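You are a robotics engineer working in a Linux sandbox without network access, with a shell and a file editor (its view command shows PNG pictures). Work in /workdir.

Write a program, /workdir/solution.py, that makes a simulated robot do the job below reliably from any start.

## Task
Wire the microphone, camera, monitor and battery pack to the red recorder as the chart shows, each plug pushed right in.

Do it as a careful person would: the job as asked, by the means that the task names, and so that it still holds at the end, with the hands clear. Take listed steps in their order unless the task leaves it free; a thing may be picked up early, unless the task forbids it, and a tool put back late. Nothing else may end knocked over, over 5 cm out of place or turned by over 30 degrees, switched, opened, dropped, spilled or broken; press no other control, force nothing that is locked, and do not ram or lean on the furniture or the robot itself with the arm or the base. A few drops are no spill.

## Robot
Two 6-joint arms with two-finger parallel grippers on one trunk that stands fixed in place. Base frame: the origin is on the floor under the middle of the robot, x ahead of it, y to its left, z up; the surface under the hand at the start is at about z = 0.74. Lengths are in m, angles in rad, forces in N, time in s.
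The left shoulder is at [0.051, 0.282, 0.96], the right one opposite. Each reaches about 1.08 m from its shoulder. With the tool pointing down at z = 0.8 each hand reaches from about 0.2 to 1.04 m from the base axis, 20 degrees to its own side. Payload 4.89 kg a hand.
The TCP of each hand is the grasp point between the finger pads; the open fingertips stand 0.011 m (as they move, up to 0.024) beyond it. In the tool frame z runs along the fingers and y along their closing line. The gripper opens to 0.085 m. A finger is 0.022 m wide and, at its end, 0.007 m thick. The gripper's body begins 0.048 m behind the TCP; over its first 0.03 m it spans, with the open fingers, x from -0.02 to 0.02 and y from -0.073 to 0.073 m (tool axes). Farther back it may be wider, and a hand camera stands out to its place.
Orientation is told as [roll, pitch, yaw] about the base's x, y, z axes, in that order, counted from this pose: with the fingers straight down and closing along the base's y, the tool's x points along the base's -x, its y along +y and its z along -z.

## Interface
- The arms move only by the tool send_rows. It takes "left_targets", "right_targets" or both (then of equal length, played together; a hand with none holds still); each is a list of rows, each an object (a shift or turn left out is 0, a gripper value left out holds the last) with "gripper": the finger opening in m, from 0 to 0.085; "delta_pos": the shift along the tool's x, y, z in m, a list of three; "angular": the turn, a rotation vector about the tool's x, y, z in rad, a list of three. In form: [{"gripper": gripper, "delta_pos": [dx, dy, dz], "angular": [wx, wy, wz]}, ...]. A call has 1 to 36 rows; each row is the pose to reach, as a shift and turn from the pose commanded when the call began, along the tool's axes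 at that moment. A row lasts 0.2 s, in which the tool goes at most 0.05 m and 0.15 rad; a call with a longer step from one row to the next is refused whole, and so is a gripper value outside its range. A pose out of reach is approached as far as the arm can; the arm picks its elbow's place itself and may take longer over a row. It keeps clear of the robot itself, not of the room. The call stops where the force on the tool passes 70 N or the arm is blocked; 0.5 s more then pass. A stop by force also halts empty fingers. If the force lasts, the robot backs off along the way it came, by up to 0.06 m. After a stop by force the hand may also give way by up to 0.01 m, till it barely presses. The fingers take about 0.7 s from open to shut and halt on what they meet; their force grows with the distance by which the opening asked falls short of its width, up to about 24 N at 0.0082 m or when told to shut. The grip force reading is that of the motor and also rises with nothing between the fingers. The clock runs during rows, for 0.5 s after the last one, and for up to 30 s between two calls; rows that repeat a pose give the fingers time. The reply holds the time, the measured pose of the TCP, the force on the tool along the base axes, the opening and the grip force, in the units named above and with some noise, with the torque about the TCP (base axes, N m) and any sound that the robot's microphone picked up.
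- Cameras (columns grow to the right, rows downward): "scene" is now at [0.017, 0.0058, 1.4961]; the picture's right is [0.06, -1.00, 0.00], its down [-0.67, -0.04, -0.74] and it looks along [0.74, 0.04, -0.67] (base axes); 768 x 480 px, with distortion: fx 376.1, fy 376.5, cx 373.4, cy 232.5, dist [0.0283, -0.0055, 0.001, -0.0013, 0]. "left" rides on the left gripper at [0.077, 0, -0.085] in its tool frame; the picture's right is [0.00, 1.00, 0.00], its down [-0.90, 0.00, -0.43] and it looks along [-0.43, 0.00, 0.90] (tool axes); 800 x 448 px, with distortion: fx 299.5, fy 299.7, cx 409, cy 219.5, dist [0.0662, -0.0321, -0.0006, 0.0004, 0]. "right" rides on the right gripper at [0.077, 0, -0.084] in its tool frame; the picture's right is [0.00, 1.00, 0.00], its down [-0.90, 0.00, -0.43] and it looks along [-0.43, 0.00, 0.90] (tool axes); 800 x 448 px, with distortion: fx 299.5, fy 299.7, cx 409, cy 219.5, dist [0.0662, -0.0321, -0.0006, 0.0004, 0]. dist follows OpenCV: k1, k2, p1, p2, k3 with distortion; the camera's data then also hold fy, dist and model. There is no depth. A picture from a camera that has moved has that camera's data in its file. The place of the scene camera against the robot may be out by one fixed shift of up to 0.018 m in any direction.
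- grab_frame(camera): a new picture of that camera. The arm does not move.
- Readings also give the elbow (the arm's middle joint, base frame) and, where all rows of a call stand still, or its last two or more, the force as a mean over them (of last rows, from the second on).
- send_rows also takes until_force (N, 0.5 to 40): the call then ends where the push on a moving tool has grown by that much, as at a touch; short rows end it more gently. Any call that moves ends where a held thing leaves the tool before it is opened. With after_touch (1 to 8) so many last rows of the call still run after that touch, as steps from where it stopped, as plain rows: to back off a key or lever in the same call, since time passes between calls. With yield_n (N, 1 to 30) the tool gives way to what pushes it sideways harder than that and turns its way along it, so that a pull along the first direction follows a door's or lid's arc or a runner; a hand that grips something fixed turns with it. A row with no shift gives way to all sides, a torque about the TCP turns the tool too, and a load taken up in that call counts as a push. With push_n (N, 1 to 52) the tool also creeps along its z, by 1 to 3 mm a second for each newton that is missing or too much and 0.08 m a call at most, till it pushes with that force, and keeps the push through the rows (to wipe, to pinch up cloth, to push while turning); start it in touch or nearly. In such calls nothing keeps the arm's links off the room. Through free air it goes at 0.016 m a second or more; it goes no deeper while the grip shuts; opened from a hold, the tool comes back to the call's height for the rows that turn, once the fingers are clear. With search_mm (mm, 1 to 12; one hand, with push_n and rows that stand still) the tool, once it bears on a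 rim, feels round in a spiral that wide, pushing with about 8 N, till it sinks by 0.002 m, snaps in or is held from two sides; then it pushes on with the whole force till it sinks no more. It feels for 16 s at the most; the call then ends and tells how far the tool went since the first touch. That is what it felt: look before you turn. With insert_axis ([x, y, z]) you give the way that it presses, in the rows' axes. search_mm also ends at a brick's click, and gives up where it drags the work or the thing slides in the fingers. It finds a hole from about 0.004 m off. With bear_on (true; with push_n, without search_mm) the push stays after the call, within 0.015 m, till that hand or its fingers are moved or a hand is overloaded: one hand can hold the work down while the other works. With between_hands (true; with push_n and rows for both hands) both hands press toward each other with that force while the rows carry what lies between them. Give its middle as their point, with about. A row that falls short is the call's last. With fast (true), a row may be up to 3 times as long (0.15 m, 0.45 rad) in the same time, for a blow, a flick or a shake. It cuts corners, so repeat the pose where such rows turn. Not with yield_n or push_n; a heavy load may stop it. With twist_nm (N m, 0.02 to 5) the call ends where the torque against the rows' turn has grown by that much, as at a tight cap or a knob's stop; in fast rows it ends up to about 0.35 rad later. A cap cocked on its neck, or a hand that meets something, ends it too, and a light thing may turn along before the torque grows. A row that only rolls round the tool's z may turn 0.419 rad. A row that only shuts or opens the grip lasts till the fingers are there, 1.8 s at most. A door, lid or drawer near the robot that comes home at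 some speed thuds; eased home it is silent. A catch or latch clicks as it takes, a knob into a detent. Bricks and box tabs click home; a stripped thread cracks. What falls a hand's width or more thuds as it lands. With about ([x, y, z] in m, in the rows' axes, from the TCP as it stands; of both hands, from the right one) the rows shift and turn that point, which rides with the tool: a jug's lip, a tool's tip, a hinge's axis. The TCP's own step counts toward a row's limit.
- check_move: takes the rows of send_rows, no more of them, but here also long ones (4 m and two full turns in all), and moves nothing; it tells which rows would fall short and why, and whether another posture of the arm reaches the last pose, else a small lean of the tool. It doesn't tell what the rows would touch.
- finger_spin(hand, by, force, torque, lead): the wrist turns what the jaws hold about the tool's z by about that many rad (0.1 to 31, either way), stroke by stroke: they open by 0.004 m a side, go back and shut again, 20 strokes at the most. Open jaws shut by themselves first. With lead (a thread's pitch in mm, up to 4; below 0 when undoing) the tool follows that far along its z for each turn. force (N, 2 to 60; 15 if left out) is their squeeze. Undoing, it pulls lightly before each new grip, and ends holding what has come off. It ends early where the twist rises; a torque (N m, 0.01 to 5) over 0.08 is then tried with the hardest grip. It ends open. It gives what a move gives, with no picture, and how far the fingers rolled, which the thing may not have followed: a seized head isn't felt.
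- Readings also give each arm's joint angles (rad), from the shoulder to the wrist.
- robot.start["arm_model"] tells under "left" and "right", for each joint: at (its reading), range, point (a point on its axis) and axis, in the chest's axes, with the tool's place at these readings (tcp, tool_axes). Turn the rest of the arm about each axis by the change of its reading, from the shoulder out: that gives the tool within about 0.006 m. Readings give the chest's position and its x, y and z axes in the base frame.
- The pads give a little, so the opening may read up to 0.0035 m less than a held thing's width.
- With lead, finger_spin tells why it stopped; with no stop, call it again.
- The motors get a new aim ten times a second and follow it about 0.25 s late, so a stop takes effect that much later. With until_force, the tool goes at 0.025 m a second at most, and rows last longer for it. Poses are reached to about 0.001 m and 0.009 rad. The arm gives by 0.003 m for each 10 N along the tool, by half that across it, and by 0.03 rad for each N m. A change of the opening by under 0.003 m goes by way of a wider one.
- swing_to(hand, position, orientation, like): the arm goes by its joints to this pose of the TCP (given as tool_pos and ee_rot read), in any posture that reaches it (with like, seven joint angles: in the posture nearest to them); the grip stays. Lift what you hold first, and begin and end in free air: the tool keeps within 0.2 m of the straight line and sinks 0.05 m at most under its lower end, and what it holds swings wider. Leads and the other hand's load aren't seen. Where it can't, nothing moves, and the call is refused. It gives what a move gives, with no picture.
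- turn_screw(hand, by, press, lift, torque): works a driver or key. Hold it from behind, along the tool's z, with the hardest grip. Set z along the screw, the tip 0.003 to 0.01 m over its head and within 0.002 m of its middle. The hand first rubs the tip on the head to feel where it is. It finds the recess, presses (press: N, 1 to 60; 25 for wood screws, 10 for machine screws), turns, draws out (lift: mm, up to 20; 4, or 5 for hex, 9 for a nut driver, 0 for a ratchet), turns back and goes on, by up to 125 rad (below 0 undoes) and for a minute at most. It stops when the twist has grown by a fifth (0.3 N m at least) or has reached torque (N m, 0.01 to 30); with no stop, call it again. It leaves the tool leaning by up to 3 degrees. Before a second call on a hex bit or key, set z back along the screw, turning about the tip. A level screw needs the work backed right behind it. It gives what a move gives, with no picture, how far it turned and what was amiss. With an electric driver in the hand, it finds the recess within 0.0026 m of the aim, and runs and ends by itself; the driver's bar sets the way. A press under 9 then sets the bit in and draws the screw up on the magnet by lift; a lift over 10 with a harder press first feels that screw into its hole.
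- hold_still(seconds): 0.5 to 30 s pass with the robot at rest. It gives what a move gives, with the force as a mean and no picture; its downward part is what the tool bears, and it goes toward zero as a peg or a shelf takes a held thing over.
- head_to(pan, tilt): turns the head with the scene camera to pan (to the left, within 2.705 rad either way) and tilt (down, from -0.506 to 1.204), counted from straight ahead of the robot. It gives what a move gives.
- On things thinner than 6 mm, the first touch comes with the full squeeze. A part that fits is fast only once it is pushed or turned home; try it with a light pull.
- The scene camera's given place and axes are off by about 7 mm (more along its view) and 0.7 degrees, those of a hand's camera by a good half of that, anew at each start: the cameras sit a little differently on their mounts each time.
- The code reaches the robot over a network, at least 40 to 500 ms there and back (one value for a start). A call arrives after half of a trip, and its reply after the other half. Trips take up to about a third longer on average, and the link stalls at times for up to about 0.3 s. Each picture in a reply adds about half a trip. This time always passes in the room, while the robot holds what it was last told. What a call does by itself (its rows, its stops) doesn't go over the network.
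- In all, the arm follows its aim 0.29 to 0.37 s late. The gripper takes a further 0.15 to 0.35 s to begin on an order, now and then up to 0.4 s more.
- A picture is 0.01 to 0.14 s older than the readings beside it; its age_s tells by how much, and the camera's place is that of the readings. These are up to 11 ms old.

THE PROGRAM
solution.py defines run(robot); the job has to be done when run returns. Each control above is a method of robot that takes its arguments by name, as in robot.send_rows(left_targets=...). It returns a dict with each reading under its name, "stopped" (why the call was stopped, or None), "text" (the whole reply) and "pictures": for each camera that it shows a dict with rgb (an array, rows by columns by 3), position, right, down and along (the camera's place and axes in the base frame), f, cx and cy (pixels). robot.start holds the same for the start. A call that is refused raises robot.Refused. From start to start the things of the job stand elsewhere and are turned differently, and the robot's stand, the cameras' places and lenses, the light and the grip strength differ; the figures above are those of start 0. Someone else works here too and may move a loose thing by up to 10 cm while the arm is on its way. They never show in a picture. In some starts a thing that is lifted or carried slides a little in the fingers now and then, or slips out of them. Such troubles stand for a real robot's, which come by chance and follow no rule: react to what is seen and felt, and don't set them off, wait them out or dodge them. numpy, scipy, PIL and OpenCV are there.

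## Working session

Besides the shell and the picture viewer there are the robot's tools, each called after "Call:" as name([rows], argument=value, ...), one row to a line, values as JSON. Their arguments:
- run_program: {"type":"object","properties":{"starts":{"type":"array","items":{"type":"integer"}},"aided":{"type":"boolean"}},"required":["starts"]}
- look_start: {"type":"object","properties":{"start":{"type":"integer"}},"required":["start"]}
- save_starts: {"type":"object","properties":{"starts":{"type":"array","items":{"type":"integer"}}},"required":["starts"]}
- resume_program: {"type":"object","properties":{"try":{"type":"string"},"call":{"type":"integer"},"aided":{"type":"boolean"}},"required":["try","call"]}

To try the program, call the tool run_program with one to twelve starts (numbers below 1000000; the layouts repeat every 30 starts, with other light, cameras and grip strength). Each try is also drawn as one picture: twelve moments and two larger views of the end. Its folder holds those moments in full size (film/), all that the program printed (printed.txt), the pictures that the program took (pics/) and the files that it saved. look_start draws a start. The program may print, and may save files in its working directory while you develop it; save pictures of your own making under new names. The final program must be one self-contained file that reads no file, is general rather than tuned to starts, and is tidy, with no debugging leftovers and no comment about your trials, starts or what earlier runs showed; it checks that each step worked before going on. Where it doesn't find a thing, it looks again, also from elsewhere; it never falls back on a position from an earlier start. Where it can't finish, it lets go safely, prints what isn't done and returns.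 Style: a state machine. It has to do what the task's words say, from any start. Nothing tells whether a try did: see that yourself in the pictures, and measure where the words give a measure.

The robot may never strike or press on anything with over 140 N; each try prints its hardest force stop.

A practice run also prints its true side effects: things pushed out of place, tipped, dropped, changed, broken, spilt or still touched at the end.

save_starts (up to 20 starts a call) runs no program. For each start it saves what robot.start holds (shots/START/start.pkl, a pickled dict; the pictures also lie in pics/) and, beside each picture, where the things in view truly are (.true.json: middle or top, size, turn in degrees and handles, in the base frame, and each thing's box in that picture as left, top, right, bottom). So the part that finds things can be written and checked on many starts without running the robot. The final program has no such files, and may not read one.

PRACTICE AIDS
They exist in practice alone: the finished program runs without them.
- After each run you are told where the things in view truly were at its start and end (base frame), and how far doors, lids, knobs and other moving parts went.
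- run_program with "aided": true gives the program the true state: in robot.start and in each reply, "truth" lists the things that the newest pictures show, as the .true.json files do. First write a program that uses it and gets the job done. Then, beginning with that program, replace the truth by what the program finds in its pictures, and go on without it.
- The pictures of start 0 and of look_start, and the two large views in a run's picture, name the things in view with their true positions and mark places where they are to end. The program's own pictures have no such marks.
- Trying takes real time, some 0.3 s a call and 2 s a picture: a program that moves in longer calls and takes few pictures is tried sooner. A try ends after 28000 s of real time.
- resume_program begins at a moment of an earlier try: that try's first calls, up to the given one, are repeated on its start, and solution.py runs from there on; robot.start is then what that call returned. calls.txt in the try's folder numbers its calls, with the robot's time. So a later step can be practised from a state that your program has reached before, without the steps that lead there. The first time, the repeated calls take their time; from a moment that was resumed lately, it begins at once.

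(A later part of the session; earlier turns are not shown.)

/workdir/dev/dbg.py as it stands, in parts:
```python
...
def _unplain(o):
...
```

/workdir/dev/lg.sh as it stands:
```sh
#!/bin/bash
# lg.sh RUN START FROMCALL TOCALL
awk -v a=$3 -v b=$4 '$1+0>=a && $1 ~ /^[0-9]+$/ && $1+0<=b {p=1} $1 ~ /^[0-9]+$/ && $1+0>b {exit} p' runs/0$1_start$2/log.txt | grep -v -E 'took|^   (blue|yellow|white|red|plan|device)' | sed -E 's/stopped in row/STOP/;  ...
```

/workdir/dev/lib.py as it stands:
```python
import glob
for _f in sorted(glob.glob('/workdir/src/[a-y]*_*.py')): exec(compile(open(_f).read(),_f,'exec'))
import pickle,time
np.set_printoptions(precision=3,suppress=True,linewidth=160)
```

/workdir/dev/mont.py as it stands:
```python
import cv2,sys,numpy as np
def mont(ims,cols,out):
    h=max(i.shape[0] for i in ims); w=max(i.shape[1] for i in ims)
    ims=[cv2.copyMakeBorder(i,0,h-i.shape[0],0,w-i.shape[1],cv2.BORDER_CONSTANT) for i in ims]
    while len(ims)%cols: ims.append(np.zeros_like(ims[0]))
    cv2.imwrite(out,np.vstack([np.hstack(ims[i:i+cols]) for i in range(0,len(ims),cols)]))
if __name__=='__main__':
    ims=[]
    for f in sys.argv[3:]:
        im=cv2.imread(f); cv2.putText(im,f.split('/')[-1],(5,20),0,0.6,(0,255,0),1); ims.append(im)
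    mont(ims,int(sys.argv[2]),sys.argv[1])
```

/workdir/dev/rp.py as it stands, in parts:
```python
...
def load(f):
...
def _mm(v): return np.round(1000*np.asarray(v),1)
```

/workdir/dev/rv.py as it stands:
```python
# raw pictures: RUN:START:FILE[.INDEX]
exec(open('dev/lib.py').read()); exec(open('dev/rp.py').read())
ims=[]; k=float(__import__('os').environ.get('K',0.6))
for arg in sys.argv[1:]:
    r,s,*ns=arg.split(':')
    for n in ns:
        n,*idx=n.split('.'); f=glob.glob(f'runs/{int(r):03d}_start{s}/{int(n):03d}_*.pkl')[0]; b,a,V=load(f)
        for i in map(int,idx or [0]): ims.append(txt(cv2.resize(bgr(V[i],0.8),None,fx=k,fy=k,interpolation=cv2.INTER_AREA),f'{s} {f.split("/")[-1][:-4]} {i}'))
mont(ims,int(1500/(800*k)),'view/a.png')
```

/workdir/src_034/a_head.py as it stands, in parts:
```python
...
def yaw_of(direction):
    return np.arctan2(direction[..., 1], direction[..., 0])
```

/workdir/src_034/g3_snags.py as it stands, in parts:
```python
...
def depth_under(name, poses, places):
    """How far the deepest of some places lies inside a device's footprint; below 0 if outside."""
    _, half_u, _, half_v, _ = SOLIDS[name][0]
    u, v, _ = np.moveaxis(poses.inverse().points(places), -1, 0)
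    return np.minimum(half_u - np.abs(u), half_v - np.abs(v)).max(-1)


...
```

```bash
cd /workdir; K=0.62 python3 dev/rv.py 34:221:3:4:6.2.3.6.7:11; dev/lg.sh 34 221 20 75 | head -70
```

```text
21 r n6 p[579 -358 1029] F[-1. 0 0] o1 T0.01 w000 
 hold right across 14 z [0.61 0.35 -0.71]
22 l n16 p[1028 180 806] F[0 0 0] o0 T0.03 w000 
23 l n1 p[1028 179 806] F[-0 -0 -0] o1 T0.01 w262 
25 l n2 p[1032 181 788] F[0 1 -0] o2 T0.02 w262 
26 l n2 p[1034 180 789] F[0 -0 0] o1 T0.02 w262 
27 l n2 until=5 p[1040 177 771] F[-0 -0 0] o1 T0.02 w262 
28 l n1 p[1040 177 771] F[-0 -0 0] o1 T0.04 w181 
29 l n1 until=3 p[1040 177 769] F[0 0 0] o1 T0.04 w181 STOP 1: 
30 l n1 p[1041 177 770] F[1 -1 3] o1 T0.05 w144 
31 l n1 p[1041. 177 768] F[-0 -0 -0] o1 T0.02 w180 
32 l n1 until=5 p[1041. 177 768] F[0 0 0] o1 T0.02 w180 STOP 1: 
33 l n1 p[1041 177 770] F[0 0 3] o1 T0.06 w141 
34 l n1 p[1041 178 769.] F[0. -0 1] o1 T0.08 w181 
35 l n1 until=5 p[1041 177 768] F[1 -0 1] o1 T0.03 w181 STOP 1: 
36 l n1 p[1041 177 769] F[1. -0 2] o1 T0.06 w149 
37 l n1 p[1041 177 770] F[1 -1 3] o1 T0.12 w142 
== lead_round (call 37)
38 r n17 p[1054 -331 803] F[0 0 0] o3 T0.04 w000 
39 r n1 p[1054 -331 803] F[-0 0 0.] o3 T0.02 w256 
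41 r n2 p[1062 -332 789] F[0 1 -0] o3 T0.03 w256 
42 r n2 until=5 p[1072 -335 772] F[-0 -0 0] o3 T0.02 w256 
43 r n1 p[1072 -335 772] F[-0 -0 0] o4 T0.02 w182 
44 r n1 until=3 p[1072 -335 769] F[0 -0 0] o1 T0.06 w182 STOP 1: 
45 r n1 p[1072 -335 770] F[0 0 2] o1 T0.06 w144 
46 r n1 p[1072 -335 769] F[-0 0 -0] o1 T0.03 w178 
47 r n1 until=5 p[1073 -336 769] F[-0 -0 0] o1 T0.02 w178 STOP 1: 
48 r n1 p[1073 -336 769] F[-0 -0 2] o1 T0.05 w147 
49 r n1 p[1073 -336. 769] F[1 0 1] o1 T0.04 w183 
50 r n1 until=5 p[1073 -336 769] F[0 -0 0] o2 T0.08 w183 STOP 1: 
51 r n1 p[1073 -336 769] F[0 -0 2] o1 T0.03 w148 
52 l n1 until=3 p[1041. 165 770] F[-0 0 0] o2 T0.06 w139 STOP 1: 
 haul 9 [0.3, 0.1, 0.0, 0.0, 0.3, 0.1, 0.1, 0.1, 0] turns [25, 19, 14, 20, 41, 18, 19, 10, 14]
53 r n4 until=7 p[1037 -320. 772] F[0 0 -0] o0 T0.02 w135 
54 r n3 until=7 p[1023 -317 777] F[1. 0 0] o1 T0.02 w135 
55 r n2 until=7 p[1010 -301 780.] F[0 0. -1.] o1 T0.06 w135 
56 r n3 until=7 p[1005 -291 782] F[-0 -2 -1] o2 T0.08 w135 
57 r n6 until=7 p[1007 -282 782] F[-0 -2 -1] o3 T0.13 w135 STOP 6: 
58 l n1 p[1040 167. 770] F[0. 4 -0] o5 T0.14 w139 
59 r n14 push_=12 p[1006 -269 781] F[0 -8 -0] o7 T0.31 w135 
60 r n14 push_=12 p[1006 -255 781] F[-0 -6 -1] o6 T0.21 w135 
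61 r n6 until=7 p[1007 -215. 782] F[0 -1 -1] o2 T0.10 w135 
62 r n2 until=7 p[1008. -191 781] F[0 -3 -1] o4 T0.16 w135 
63 r n2 until=7 p[1006 -178. 781] F[0 -0 0] o1 T0.02 w000 STOP 2: the held thing left the tool 
TROUBLE the red plug is not in the fingers
== recover (call 63)
64 r n1 p[1007 -178 780] F[-0 0 -0] o1 T0.04 w229 
65 l n5 until=4 p[1023 201 793] F[-0 -0 0] o1 T0.01 w139 
66 l n1 until=4 p[1022 201 772] F[0 -0 -0] o1 T0.04 w139 
67 l n1 p[1022 200 772] F[0 0 -0] o1 T0.02 w236 
68 r n2 p[1000 -199 802] F[0 -0 0] o1 T0.03 w229 
69 r n1 until=5 p[994 -215. 825.] F[0 -0 0] o1 T0.05 w229 
70 r n7 p[870 -302. 1011] F[0 -1 -0] o1 T0.03 w229 
71 l n1 p[1023. 201 772] F[-0 0 -0] o0 T0.03 w236 
72 l n2 until=4 p[1027 203 786] F[-0 0 -0] o1 T0.07 w236 
73 l n21 p[869 137 1011] F[-0 -0 -0] o1 T0.02 w236 
== survey (call 73)
74 l n1 p[869 138. 1010] F[0 -0 1] o1 T0.03 w000 
75 r n1 p[870 -301 1011] F[-0 0 0.] o1 T0.06 w002 Traceback (most recent call last):
  File "/workdir/dev/rv.py", line 8, in <module>
    for i in map(int,idx or [0]): ims.append(txt(cv2.resize(bgr(V[i],0.8),None,fx=k,fy=k,interpolation=cv2.INTER_AREA),f'{s} {f.split("/")[-1][:-4]} {i}'))
                                                                ~^^^
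IndexError: list index out of range
```

View /workdir/view/a.png

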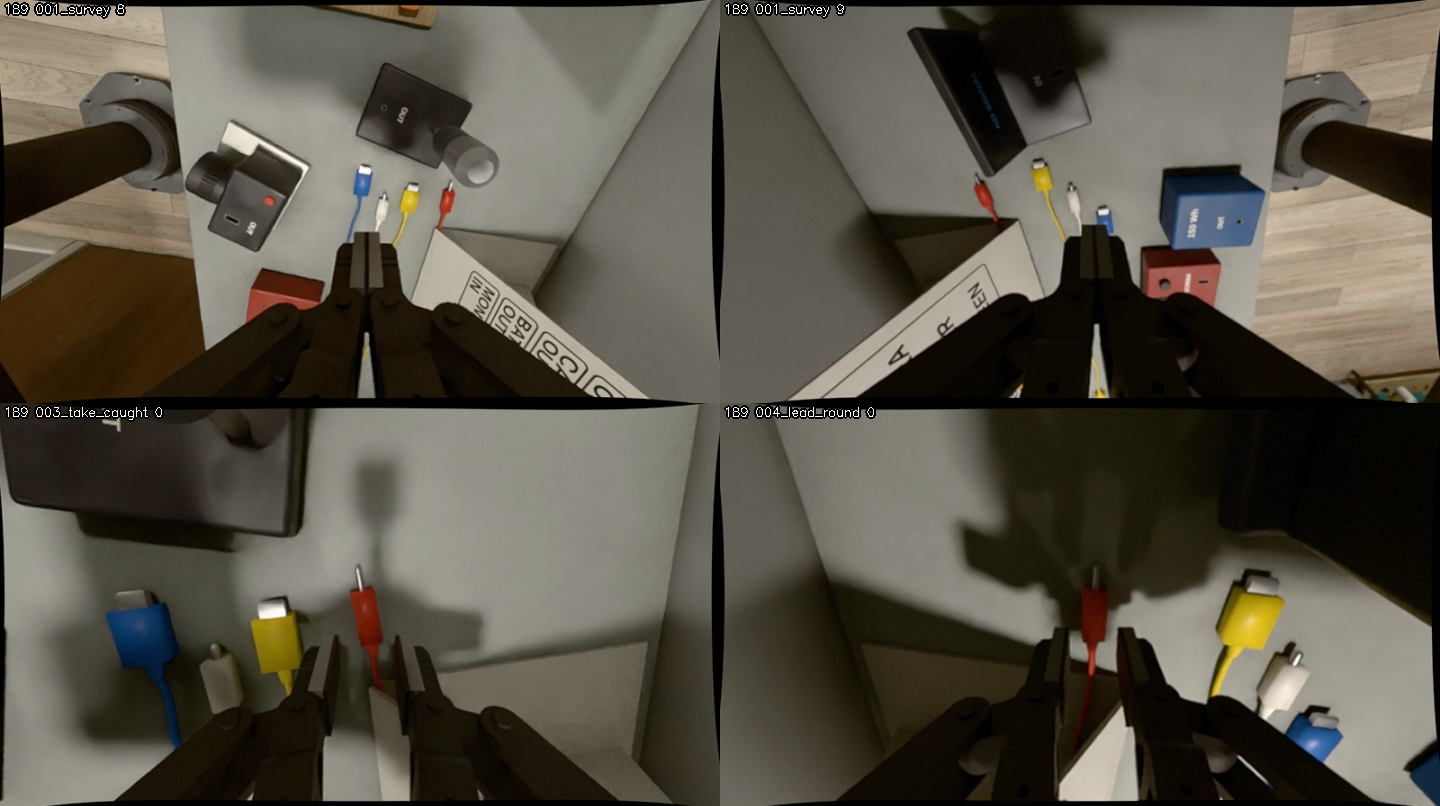

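```bash
cd /workdir; ls runs/034_start221/*.pkl | head -12 | xargs -n1 basename | tr '\n' ' '; K=0.62 python3 dev/rv.py 34:221:3:4:6.2.3.4.5.8.9:11
```

```text
001_survey.pkl 002_choose.pkl 003_take_caught.pkl 004_lead_round.pkl 005_recover.pkl 006_survey.pkl 007_look.pkl 008_choose.pkl 009_recover.pkl 010_survey.pkl 011_choose.pkl 012_take_caught.pkl Traceback (most recent call last):
  File "/workdir/dev/rv.py", line 8, in <module>
    for i in map(int,idx or [0]): ims.append(txt(cv2.resize(bgr(V[i],0.8),None,fx=k,fy=k,interpolation=cv2.INTER_AREA),f'{s} {f.split("/")[-1][:-4]} {i}'))
                                                                ~^^^
IndexError: list index out of range
```

View /workdir/view/a.png

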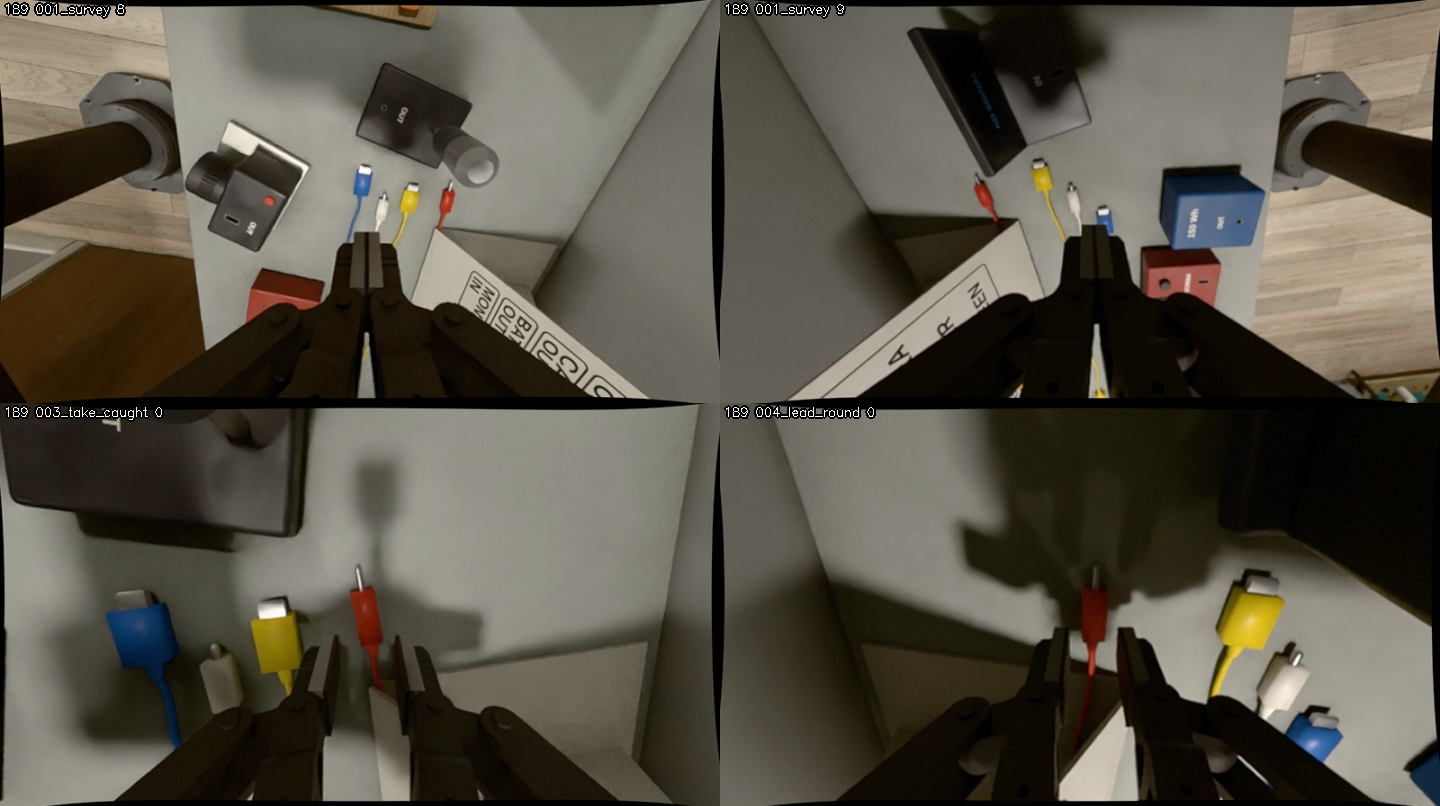

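```bash
cd /workdir; rm -f view/a.png; K=0.6 python3 dev/rv.py 34:221:4:6.3.5.9:12:10.8 && echo ok; grep -A6 -E "^== survey" runs/034_start221/log.txt | grep -E "red" | head; grep -E "^   red|snags" runs/034_start221/log.txt | head -14 | cut -c1-200
```

```text
ok
   red 1835 in 0 [([1050.0, 177.0, 747.0], 3, 0, ''), ([1084.0, -338.0, 746.0], 0, 0, '')]
   snags [('red', 'chart', array([210. , 210. ,  48. ,  47.3]))]
   red 1111 in 0 [([1025.0, 202.0, 749.0], -6, -11, '')]
   snags [('red', 'chart', array([210. , 210. ,  48. ,  47.3]))]
   red 787 in 0 [([1026.0, 202.0, 747.0], -2, -1, '')]
   snags [('red', 'chart', array([210. , 210. ,  48. ,  47.3]))]
   red 964 in 0 [([1024.0, 202.0, 750.0], 0, 0, ''), ([1016.0, 194.0, 760.0], 13, 0, '')]
   snags [('red', 'chart', array([210. , 210. ,  48. ,  47.3]))]
   red 1219 in 0 [([1026.0, 203.0, 747.0], -1, 0, '')]
   snags [('red', 'chart', array([210. , 210. ,  48. ,  47.3]))]
   red 911 in 0 [([1027.0, 204.0, 746.0], 0, 0, '')]
   snags [('red', 'chart', array([210. , 210. ,  48. ,  47.3]))]
   red 997 in 0 [([1027.0, 202.0, 747.0], -1, 1, ''), ([1016.0, 191.0, 760.0], 9, -1, '')]
   snags [('red', 'chart', array([210. , 210. ,  48. ,  47.3]))]
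```

View /workdir/view/a.png

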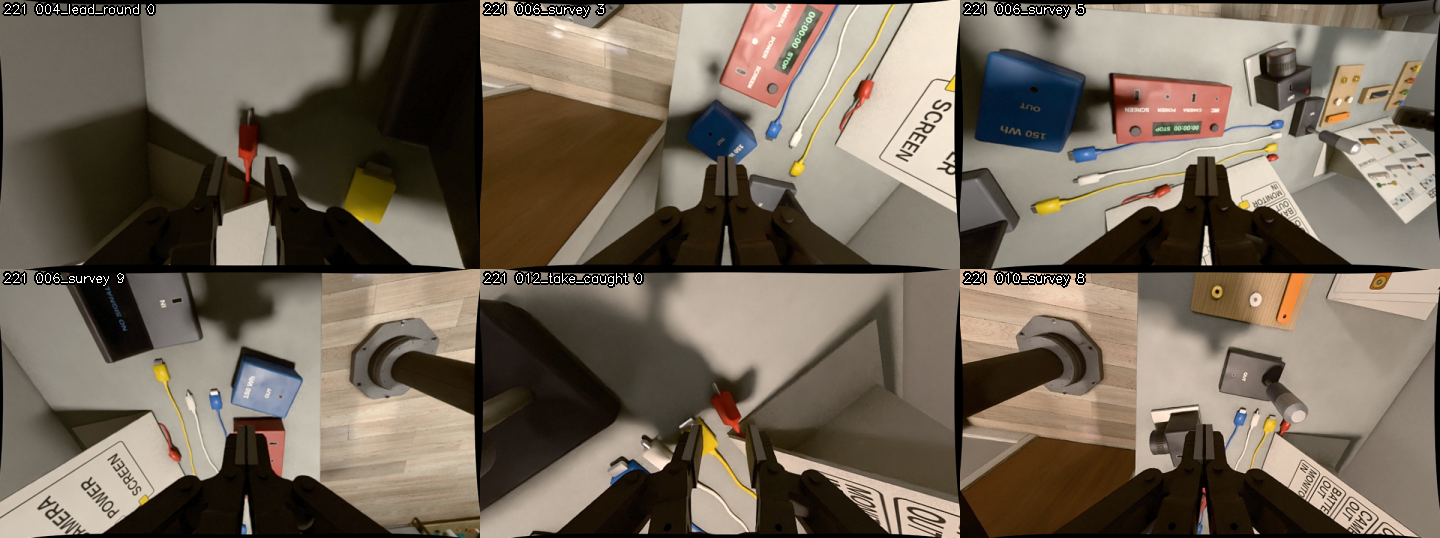

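```bash
cd /workdir; dev/lg.sh 34 218 356 425 | head -75; rm -f view/a.png; K=0.6 python3 dev/rv.py 34:218:49:50:52.0.1.2.4
```

```text
357 r n6 p[580 -363 1032] F[-0 0 0] o1 T0.05 w000 
358 l n7 p[931 115 990] F[0 0 0.] o1 T0.03 w000 
359 l n6 until=3 p[946 94 803] F[0 0. -0] o1 T0.05 w000 
360 l n1 p[946 94 803] F[0. -0 -0] o1 T0.06 w280 
362 l n2 p[952 93 788] F[-0 0 0] o1 T0.04 w280 
363 l n2 until=5 p[959 92 769] F[0 -0 0] o1 T0.03 w280 
364 l n1 p[959 92 769] F[-0 -0 0] o1 T0.02 w179 
365 l n1 until=3 p[959 92 768] F[-0 0 0] o1 T0.01 w179 STOP 1: 
366 l n1 p[959 92 768] F[-0 -0 -0] o1 T0.05 w136 
367 l n2 p[959 91 799] F[-0 0 -0] o1 T0.05 w136 
== aim (call 367)
368 l n10 until=4 p[872 186 988] F[-0 -0 -1] o1 T0.04 w136 
369 l n9 p[771 265 999] F[-0 0 -0] o1 T0.02 w136 
370 l n5 until=4 p[794 293 862.] F[-0 -0 0.] o1 T0.05 w136 
 inhand err mouth moved [0. 0. 0.]
== insert (call 371)
372 l n2 until=5 p[794 297 823.] F[0. 0 2] o1 T0.06 w136 STOP 2: 
373 l n5 push_=16 searc=4 p[791 296 815] F[0 -0 4] o0 T0.23 w130 [[-0.0031, -0.0011, -0.0069]] 
374 l n5 push_=20 searc=4 p[784 300 786] F[0 0 1] o1 T0.09 w130 STOP 5: sank
375 l n1 p[785 300 789] F[0. -0 -0] o0 T0.03 w130 
376 l n1 until=3 p[785 300 819.] F[0 0. 0] o1 T0.07 w130 
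377 l n3 p[793 296 814] F[0 0 -0] o1 T0.01 w130 
378 l n5 push_=16 searc=6 p[797 301 788.] F[-2 2 7] o1 T0.15 w130 [[0.0046, 0.0044, -0.0016]] 
379 l n5 push_=20 searc=6 p[798 308. 787] F[-3 0 7] o1 T0.19 w130 [[0.0011, 0.0066, 0]] 
380 l n1 p[799 307 788] F[-0 -0 0] o0 T0.05 w130 
381 l n1 until=3 p[799 307 819] F[-0 -0 0.] o1 T0.06 w130 
TROUBLE the red plug in microphone OUT did not go in
== recover (call 381)
382 l n6 until=4 p[804. 281 999] F[-0 0 0] o0 T0.03 w130 
383 l n7 p[860. 222 991] F[0 -0 0] o1 T0.02 w133 
384 l n15 until=4 p[963 93 797.] F[0 0. 2.] o1 T0.09 w133 STOP 15: 
385 l n25 until=8.544749683231338 p[800. 306 817] F[0 1. -0] o0 T0.03 w131 
386 l n2 until=4 p[799 307 788] F[0 0. 1] o1 T0.07 w131 STOP 2: 
387 l n1 p[799 307 788] F[-0 0 0] o1 T0.04 w228 
388 r n9 p[863 -286 1008] F[0. -0 0] o1 T0.02 w000 
389 l n2 p[779 326 801] F[-1 -0 0] o0 T0.03 w228 
390 l n1 until=5 p[761. 345 814] F[-0 0 0] o1 T0.03 w228 
391 l n8 until=4 p[809 275 998.] F[0 -0 -0] o1 T0.04 w228 
392 l n10 p[863 154 1010.] F[0 0 0] o1 T0.03 w228 
== look (call 392)
393 l n1 p[863 154 1009] F[-0 -0 0] o1 T0.02 w021 
394 l n2 p[864 154 1010] F[-1 -0 0] o0 T0.05 w021 
397 l n17 p[985 233 1009] F[0 -0 0] o1 T0.05 w021 
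400 l n12 p[745 105 1021] F[-0 -0 0.] o0 T0.05 w021 
403 l n1 p[745 105 1021] F[-0 -1. 0.] o1 T0.01 w021 
404 l n12 p[1003 103 999] F[-0 1 -0] o0 T0.06 w021 
407 l n8 p[874 295 1000.] F[-0 -0 0] o1 T0.05 w021 
410 l n7 p[774 83 1020] F[0 0 -0] o0 T0.04 w021 
== choose (call 412)
TROUBLE no loose plug is seen within reach
== recover (call 412)
413 l n8 p[865 155 1009] F[0 0 -0] o1 T0.04 w021 
414 r n8 p[866 -285 1009] F[0 -0 -0] o1 T0.03 w000 
== look (call 414)
415 l n1 p[865 155 1010.] F[1 -0 -0] o1 T0.01 w021 
416 l n2 p[852 156 1025] F[-0 0 -1] o1 T0.03 w021 
419 l n17 p[945 241 1025] F[-0 -0 0] o1 T0.03 w021 
422 l n12 p[734 91. 1036] F[0 0. -0] o2 T0.02 w021 
425 l n1 p[734 90 1036] F[0 0 0] o1 T0.05 w021 
```

View /workdir/runs/034_start218/film.png

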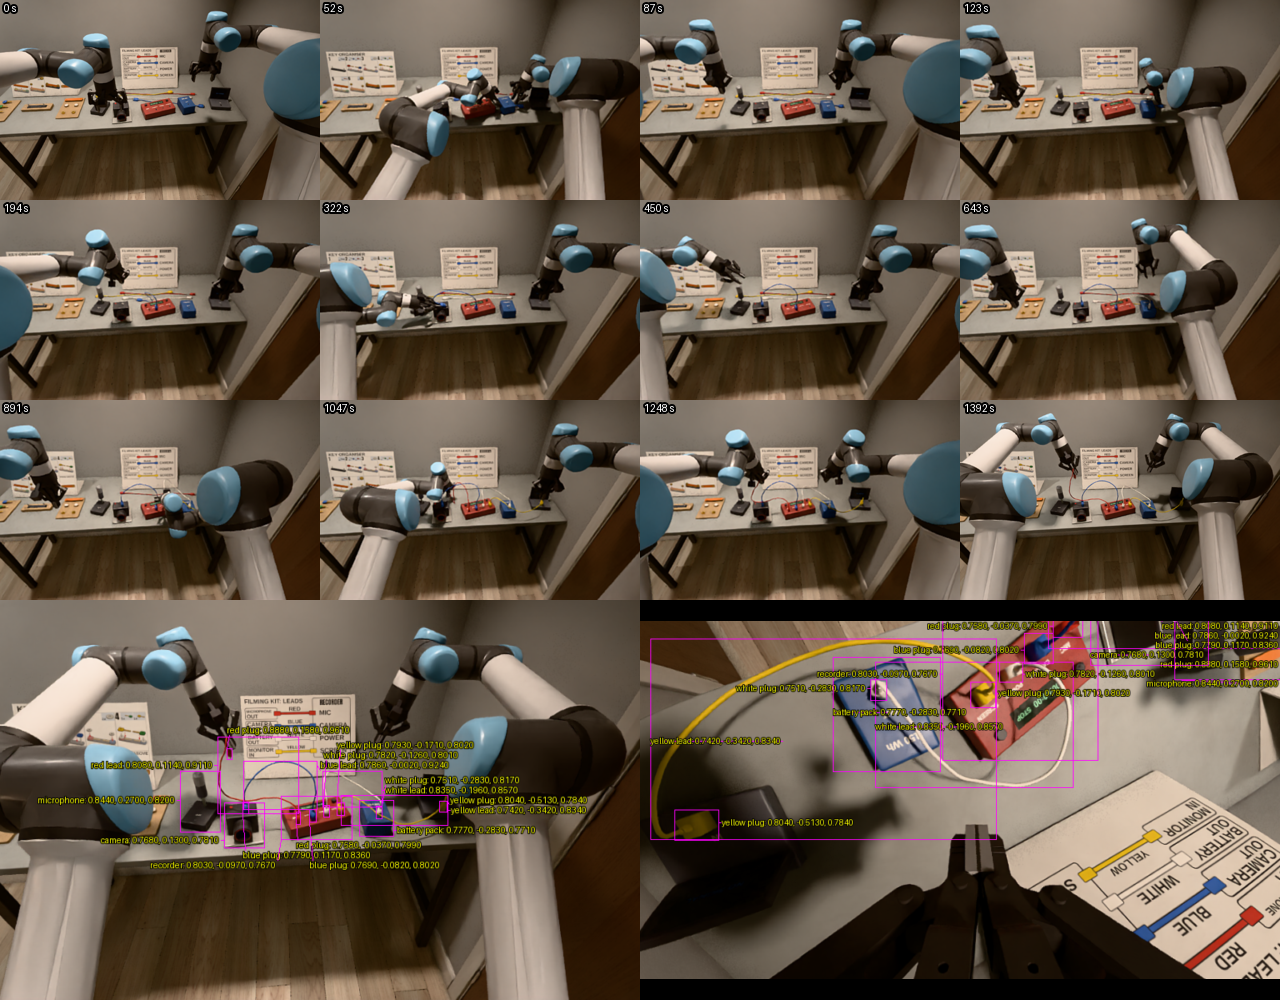

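```bash
cd /workdir; rm -f view/a.png; K=0.6 python3 dev/rv.py 34:218:49:50:52.0.3:10:11 34:229:51:52:57 && echo ok; dev/lg.sh 34 218 91 122 | head -40;  dev/lg.sh 34 229 454 535 | grep -v "n1 p\[.*w000" | head -90
```

```text
92 r n6 p[578. -361 1030] F[-0 0. 0.] o1 T0.07 w000 
93 l n12 p[850 113 1017] F[-1. -0 -0] o1 T0.04 w001 
94 l n9 until=3 p[896 -1. 797] F[0 0 0] o1 T0.02 w001 
95 l n1 p[896 -1. 797] F[-0 0 0] o0 T0.05 w379 
97 l n2 p[900 2 786] F[0 0 0] o1 T0.02 w379 
98 l n2 until=5 p[905 11 769] F[0 -0 -0] o0 T0.06 w379 
99 l n1 p[906 11. 770] F[0 -0 2] o1 T0.05 w216 
100 l n2 p[906 11. 799] F[-0 -0 -0] o0 T0.03 w216 
== aim (call 100)
101 l n15 until=4 p[774. 138 913] F[-0 -0 -0] o0 T0.01 w216 
 inhand err mouth moved [0 2. 0.]
== insert (call 102)
103 l n2 until=5 p[777 140 861] F[-0 -0 -0] o1 T0.02 w216 
104 l n2 p[774 140. 860] F[0 0 2] o0 T0.07 w216 
105 l n2 p[774 139 860] F[0 -1. 5] o0 T0.12 w216 
106 l n2 p[775 139 860] F[-0 0 5] o0 T0.08 w216 
107 l n5 push_=16 searc=4 p[776 148 837] F[-1 1 16.] o0 T0.23 w205 [[0.001, 0.0098, -0.0235]] 
108 l n5 push_=20 searc=4 p[777. 148 837] F[1 0 6.] o1 T0.17 w205 [[0.0005, -0.0003, 0.0002]] 
109 l n1 p[776 148 838.] F[0 -0 0] o1 T0.03 w205 
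110 l n1 until=3 p[776 147 865] F[-0 0 -0] o1 T0.04 w205 
111 l n3 p[776. 141 860] F[-0 -0 -0] o1 T0.05 w205 
112 l n2 p[775. 139 860] F[0. 0 -0] o1 T0.05 w205 
113 l n2 p[776 140 859] F[0 -0 0] o1 T0.01 w205 
114 l n5 push_=16 searc=6 p[773 148 839] F[-6 -1 10] o1 T0.25 w205 [[-0.0029, 0.0078, -0.0038]] 
115 l n5 push_=20 searc=6 p[764 148 839] F[-2 -5. 9.] o1 T0.26 w205 [[-0.0091, -0.0004, -0.0001]] 
116 l n1 p[765. 149 839] F[0 -1 2] o1 T0.12 w205 
117 l n1 until=3 p[764 150 864] F[0. -0 0.] o0 T0.02 w205 
TROUBLE the blue plug in camera OUT did not go in
== recover (call 117)
118 l n16 until=4 p[906 9 792] F[0 0 0.] o1 T0.04 w205 
119 l n1 until=4 p[906 9 791] F[0 0. 0] o0 T0.03 w205 STOP 1: 
120 l n1 p[906 9 791] F[0 -0 0] o0 T0.03 w310 
121 r n9 p[865 -287 1010] F[-0 -0 0] o0 T0.03 w000 
122 l n2 p[897 -1. 817] F[-0 1. 0] o0 T0.01 w310 
455 r n5 p[580 -359 1031.] F[-0 0 -0] o1 T0.05 w000 
456 l n6 p[808 94 990] F[-0 -0 0] o2 T0.03 w000 
457 l n7 until=3 p[900 45 805.] F[0 -0 -0] o0 T0.05 w000 
458 l n1 p[901 45 805] F[0 -0 -0] o1 T0.02 w299 
460 l n2 p[894 42 789] F[-0 0 0] o1 T0.01 w299 
461 l n2 until=5 p[892 34 770] F[-0 0 0] o1 T0.03 w299 
462 l n1 p[892 34 770] F[0 0. 0] o1 T0.02 w179 
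463 l n1 until=3 p[892 35 768] F[-1 -0 1] o1 T0.02 w179 STOP 1: 
464 l n1 p[892 35 768] F[-0 0 -0] o1 T0.01 w125 
465 l n2 p[892 35 798] F[-0 0 0] o1 T0.02 w125 
== aim (call 465)
466 l n7 until=4 p[882 102 1004] F[0. -1 0] o1 T0.05 w125 
467 l n10 p[721 62 1025] F[1 1 -0] o1 T0.02 w125 
468 l n5 until=4 p[687 -4 877] F[2 3 -0] o1 T0.06 w125 
 inhand err mouth moved [0. 0. 0.]
== insert (call 469)
470 l n2 until=5 p[687. -4 831.] F[1 1 -1.] o0 T0.04 w125 
471 l n2 p[687 -5 830] F[1 2 0] o0 T0.07 w125 
472 l n5 push_=16 searc=4 p[686 -5. 816] F[1 1 2] o1 T0.07 w134 STOP 5: sank
473 l n5 push_=20 searc=4 p[685 -4 815] F[0 0 1] o1 T0.18 w134 STOP 5: sank
474 l n1 p[685 -4 816] F[1 0 -6] o1 T0.32 w134 
475 l n1 until=3 p[684 -3 838] F[1 1 -0] o1 T0.05 w134 
476 l n2 p[687 -4 831] F[1 2 -0] o1 T0.07 w134 
477 l n5 push_=16 searc=6 p[685 -3 815] F[0 1 1] o1 T0.13 w134 STOP 5: sank
478 l n5 push_=20 searc=6 p[683 -3 814] F[0 0 3] o1 T0.22 w134 STOP 5: sank
479 l n1 p[683 -3 814] F[1 -0 -7] o1 T0.41 w134 
480 l n1 until=3 p[683. -2 838] F[1 2. -0] o0 T0.06 w134 
TROUBLE the red plug in recorder MIC did not go in
== recover (call 480)
481 l n9 until=4 p[759 51 1033] F[-0 -0 0] o0 T0.04 w134 
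482 l n6 p[833 63 1012] F[-0 0. -0] o1 T0.02 w134 
483 l n7 until=4 p[893 34 792.] F[-0 0 0] o0 T0.04 w134 
484 l n1 until=4 p[891 35 770] F[0. 0. 0] o1 T0.02 w134 
485 l n1 p[891 35. 770] F[-0 -1 0] o1 T0.01 w234 
486 r n6 p[775 -311 1010] F[-0 0 -0] o1 T0.01 w000 
487 l n2 p[895 45 797] F[-0 0. -1.] o0 T0.04 w234 
488 l n1 until=5 p[898 55 825] F[0 0 0.] o1 T0.01 w234 
489 l n6 until=4 p[834 121 983] F[-0 0 -0] o0 T0.03 w234 
490 l n3 p[776 127 1010] F[0 0 -0] o1 T0.02 w234 
== look (call 490)
491 l n1 p[776 127 1010.] F[0 -1 0] o1 T0.01 w002 
492 l n2 p[775 128 1009] F[-0 0 -0] o1 T0.03 w002 
495 l n17 p[896 207 1011] F[-1. 0 0] o1 T0.04 w002 
498 l n12 p[656 76 1019] F[0 -0 -0] o1 T0.01 w002 
== choose (call 500)
== take (call 500)
501 r n5 p[580 -360 1031.] F[-0 -0 -0] o0 T0.03 w000 
502 l n6 p[807 58 989] F[-0 -0 -0] o1 T0.03 w002 
503 l n7 until=4 p[892 43 805] F[-0 -0 -0] o1 T0.04 w002 
504 l n1 p[892 43 805] F[-0 -0 0] o1 T0.04 w260 
506 l n2 p[892 41 791] F[0 0 0] o0 T0.02 w260 
507 l n2 until=5 p[892 36 771] F[0. 0 0] o1 T0.03 w260 
508 l n1 p[892 36 771] F[-0 -0 0] o1 T0.01 w130 
509 l n2 p[892 36 801] F[0 -0 1] o1 T0.02 w130 
== aim (call 509)
510 l n6 until=4 p[856 30 1005.] F[-0 0 0] o1 T0.06 w128 
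511 l n6 p[744 19 996] F[0 0 0.] o1 T0.03 w128 
512 l n7 until=4 p[664 11 941] F[3. 4 -1] o1 T0.06 w128 STOP 3: 
513 l n12 until=15.523611023616535 p[890 38 802] F[0 -0 -1] o1 T0.01 w128 
TROUBLE a move was stopped: STOP 3: 
 inhand err mouth moved [0. 0. 0.]
== recover (call 513)
514 l n2 until=5 p[893 36 791] F[-0 -1 1.] o0 T0.05 w128 
515 l n1 until=4 p[892 37 772] F[-0 -2 2] o0 T0.06 w128 
516 l n1 p[892 37 771] F[0 -0 -0] o1 T0.02 w224 
517 r n6 p[775 -311 1009] F[0 0 0] o1 T0.02 w000 
518 l n2 p[892 44 800] F[0 0 0] o1 T0.02 w224 
519 l n1 until=6 p[893. 51 829] F[-0 -0 -0] o0 T0.04 w224 
520 l n6 until=5 p[796 117 985] F[0 0 -0] o0 T0.03 w224 
521 l n2 p[776 128 1010.] F[0 0 -0] o1 T0.01 w224 
== look (call 521)
523 l n2 p[764 119 1025] F[-0 -0 0] o1 T0.04 w000 
526 l n17 p[862 206 1027] F[-0 -0 -0] o1 T0.05 w000 
529 l n12 p[617 91 1025] F[0 -0 -0] o1 T0.01 w000 
== choose (call 531)
== take (call 531)
532 r n5 p[581 -360 1030] F[-0 -0 0] o1 T0.05 w000 
533 l n7 p[821 107 997] F[-0 0 -0] o1 T0.03 w000 
534 l n7 until=5 p[899 56 803] F[-0 0 0] o1 T0.05 w000 
535 l n1 p[899 56 803] F[0 -0 -0] o0 T0.05 w280 Traceback (most recent call last):
  File "/workdir/dev/rv.py", line 8, in <module>
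    for i in map(int,idx or [0]): ims.append(txt(cv2.resize(bgr(V[i],0.8),None,fx=k,fy=k,interpolation=cv2.INTER_AREA),f'{s} {f.split("/")[-1][:-4]} {i}'))
                                                                ~^^^
IndexError: list index out of range
```

```bash
cd /workdir; sed -i 's/for i in map(int,idx or \[0\]): ims/for i in [j for j in map(int,idx or [0]) if j<len(V)]: ims/' dev/rv.py; K=0.6 python3 dev/rv.py 34:218:49:50:53.0.2:10:11 34:229:51:52:56 && echo ok
```

```text
ok
```

View /workdir/view/a.png

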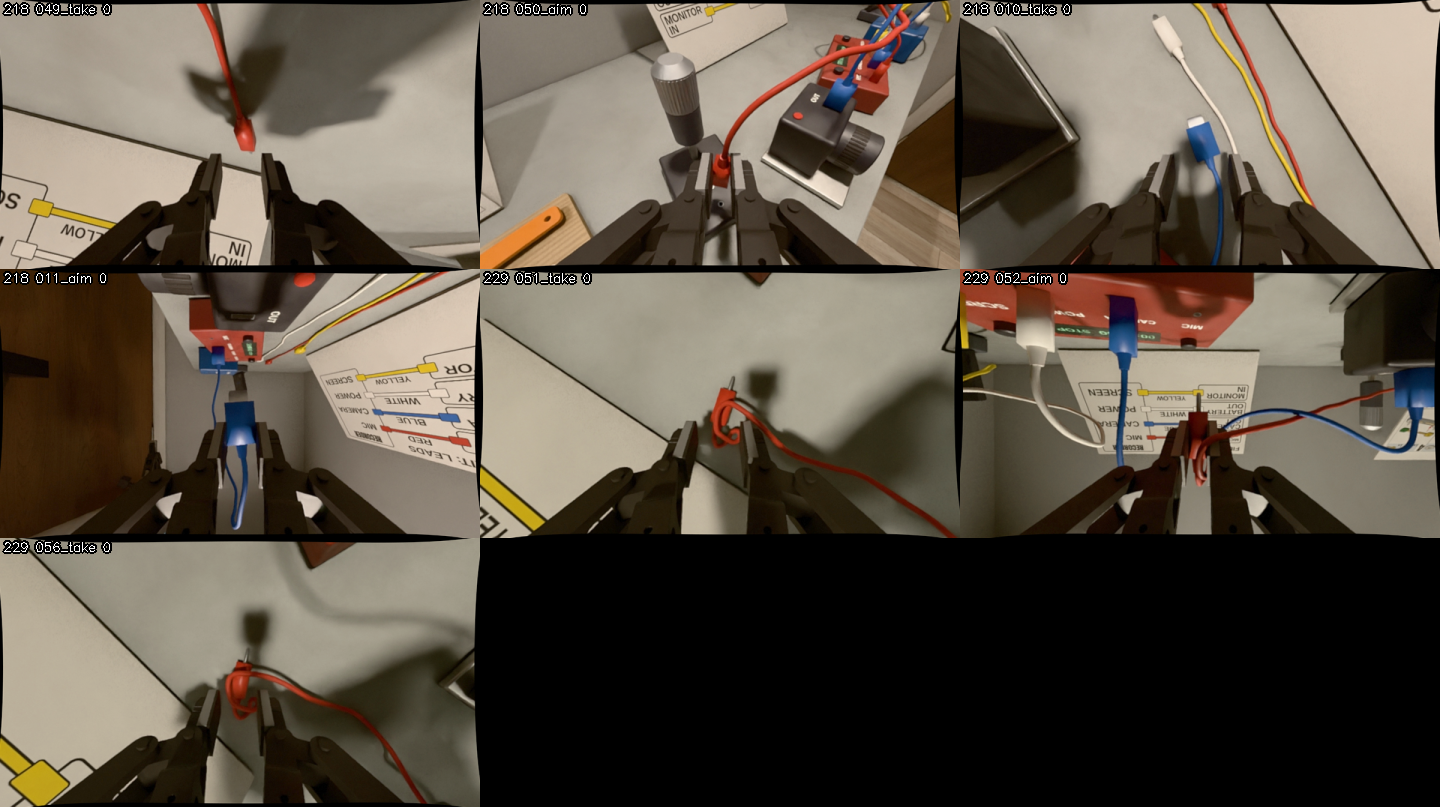

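```bash
cd /workdir; K=0.6 python3 dev/rv.py 34:216:6:11:24 34:239:1.2:3.2.3:15.0.1:29 34:236:47:49.0.2 && echo ok; python3 dev/pg.py 34 219 227 229 236 239 | grep -E "#|lead|draw" | cut -c1-330; dev/lg.sh 34 239 175 215 | grep -E "aim|STOP|TROUB|until" | head -20; python3 - <<'E'
import glob,pickle
exec(open('dev/lib.py').read()); exec(open('dev/rp.py').read())
for n in (1,3,15):
    f=glob.glob(f'runs/034_start239/{n:03d}_*.pkl')[0]; sc=_unplain(pickle.load(open(f,'rb'))['after'])['scene']; P=sc.room.devices['recorder']
    print(f[-14:],_mm(P.p),round(np.degrees(yaw_of(P.R[:,0]))),[_mm(p.p) for p in sc.loose['blue']], depth_under('recorder',P,np.linspace(*[p.p for p in sc.loose['blue']],100)), depth_under('recorder',P,sc.cables['blue']))
E
```

```text
ok
# 219 9
  lead (246,11)1/1 (245,26)1/2 (226,34)5/4 (216,38)4/5 (194,44)7/7 P12(176,45)7/6 P12(160,45)3/2 (128,39)5/5 (94,38)7/5 (64,40)9/8 P12(54,41)8/8 P12(44,40)7/8 P12(35,40)9/8 (107,41)0/2 (146,36)1/1 (181,30)1/1 w 227 
  draw (248,-1)7/6 (245,16)6/10 (232,30)6/14 (219,34)6/12 (202,38)4/7! P12(193,41)10/17 P12(189,43)10/17 P15(178,47)7/10 (156,60)6/9 (146,71)6/9 (133,83)5/7 (113,107)5/8 (96,133)6/7 (72,154)6/7 (53,174)7/8 P12(45,184)6/8 P12(37,194)7/9 (28,220)10/11 P12(23,232)7/9 P12(16,243)6/8 (9,273)7/9 P12(8,284)7/8 P12(7,294)8/9 P12(6,303)9
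# 227 17
  lead (242,12)1/1 (240,29)1/1 (223,40)1/1 (210,42)2/1 (191,42)4/3 (179,41)4/4! P12(161,39)5/4 P12(143,39)7/6 (126,43)2/2 (97,43)4/3 (69,43)4/5 (108,45)1/1 (143,41)1/1 (178,34)1/2 w 228 
  draw (254,7)7/10 (249,26)9/17 (230,39)3/8 (222,43)4/5 (207,46)4/7 (189,56)4/8 (177,66)4/8 (158,78)5/8 (144,90)5/8 (131,103)6/10 (115,127)6/9 (94,149)6/9 (75,173)7/8 (63,186)2/4! P12(55,199)5/7 P12(45,212)6/7 (27,242)8/8 P12(21,257)6/6 P12(12,272)6/7 (6,296)7/10 P12(3,307)9/11 P12(2,317)6/12 P12(0,327)8/11 (2,351)1/4 (1,370)0/4
# 229 19
  lead (247,4)1/1 (239,22)1/1 (223,35)2/0 (210,39)3/1 (191,41)4/3 (174,40)6/5! P12(173,40)11/11 P15(173,40)15/12 P18(165,40)11/11 P18(140,40)5/3 (115,39)2/3! P12(91,39)4/3 P12(72,39)4/4 (113,41)2/1 (147,37)2/1 (183,29)1/1 w 233 
  draw (247,6)2/10 (239,23)0/11 (226,31)1/11 (215,37)1/9 (183,44)3/10 (172,52)4/7! P12(160,61)1/6 P12(112,95)1/6 (107,115)1/7 (88,139)1/7 (68,161)1/6 (50,184)1/7 (34,205)1/7 (19,230)1/7 (7,254)1/6 (2,277)4/6! P12(1,288)8/8 P12(0,299)8/10 P12(0,308)8/11 (3,332)9/13 P12(3,366)1/11 (2,384)1/12 (2,409)1/13 w 002 
# 236 26
  lead (243,17)1/0 (236,30)2/1 (219,41)2/1 (211,47)2/2 (193,46)1/2 (167,43)2/1 (139,43)2/1 (108,46)3/3 (77,46)3/4 (121,46)1/0 (147,44)3/1 (177,38)7/1 w 228 
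  draw (254,13)4/12 (245,29)6/12 (238,34)3/6! (234,35)2/1! (228,38)2/2! P12(221,43)7/13 P12(214,46)2/2 P12(151,74)1/4 (134,90)0/5 (124,102)1/4 (104,126)1/4 (89,150)1/4 (70,172)2/4 (51,194)1/4 (35,216)1/5 (21,241)1/3 (9,267)1/4 (2,291)2/5 (3,300)2/5! P12(3,311)8/8 P12(2,318)9/10 P12(3,323)10/10 P15(3,333)11/10 (1,374)0/1 (1,395)1
# 239 29
  draw (239,7)1/10 (231,19)1/9 (214,32)1/10 (210,33)2/5! (191,55)6/10 (184,63)4/8! P12(182,67)11/19 P12(159,92)0/5 (148,107)1/6 (129,126)1/5 (107,149)1/5 (92,171)1/6 (73,193)0/5 (57,218)1/5 (46,240)1/5 (32,266)1/6 w 000 
182 l n2 until=5 p[726 -167 766] F[-0 -0 0] o0 T0.03 w299 
== aim (call 184)
185 l n14 until=4 p[761 -103 905] F[0 -0 -4] o1 T0.13 w212 STOP 6: 
186 l n6 until=13.6850400102426 p[726 -161 793] F[0 -0 -0] o0 T0.01 w212 
TROUBLE a move was stopped: STOP 6: 
187 l n3 until=4 p[725 -167 786] F[2. 0 0] o0 T0.03 w212 
188 l n1 until=4 p[726 -166 771] F[1 -0 3.] o0 T0.03 w212 STOP 1: 
192 l n1 until=5 p[716 -133 819] F[0 0 0] o1 T0.01 w318 
210 r n2 until=5 p[726 -157 767.] F[-0 -0 0] o1 T0.03 w298 
== aim (call 212)
213 r n13 until=4 p[702 -112 904.] F[0. -0 -2] o1 T0.05 w133 STOP 5: 
214 r n5 until=8.97213595499958 p[728 -160 795] F[-0 0 0] o1 T0.01 w127 
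TROUBLE a move was stopped: STOP 5: 
215 r n2 until=5 p[724 -158 787] F[-0 0. -0] o1 T0.02 w127 
001_survey.pkl [720.3  -5.6 740. ] -77 [array([ 731.9, -176.1,  747.2]), array([761.3, 268.1, 746.6])] 0.04393590426438838 -0.0020544166949698003
003_survey.pkl [672.9  -2.8 740. ] -93 [array([ 729.1, -177.4,  746.6]), array([761.2, 261.2, 746.6])] -0.01367752463067256 -0.003392548682165056
9/015_look.pkl [672.4  -2.7 740. ] -92 [array([ 728.9, -176.5,  746.5]), array([760.6, 261.2, 746.6])] -0.013574233663375006 -0.0036119130067408245
```

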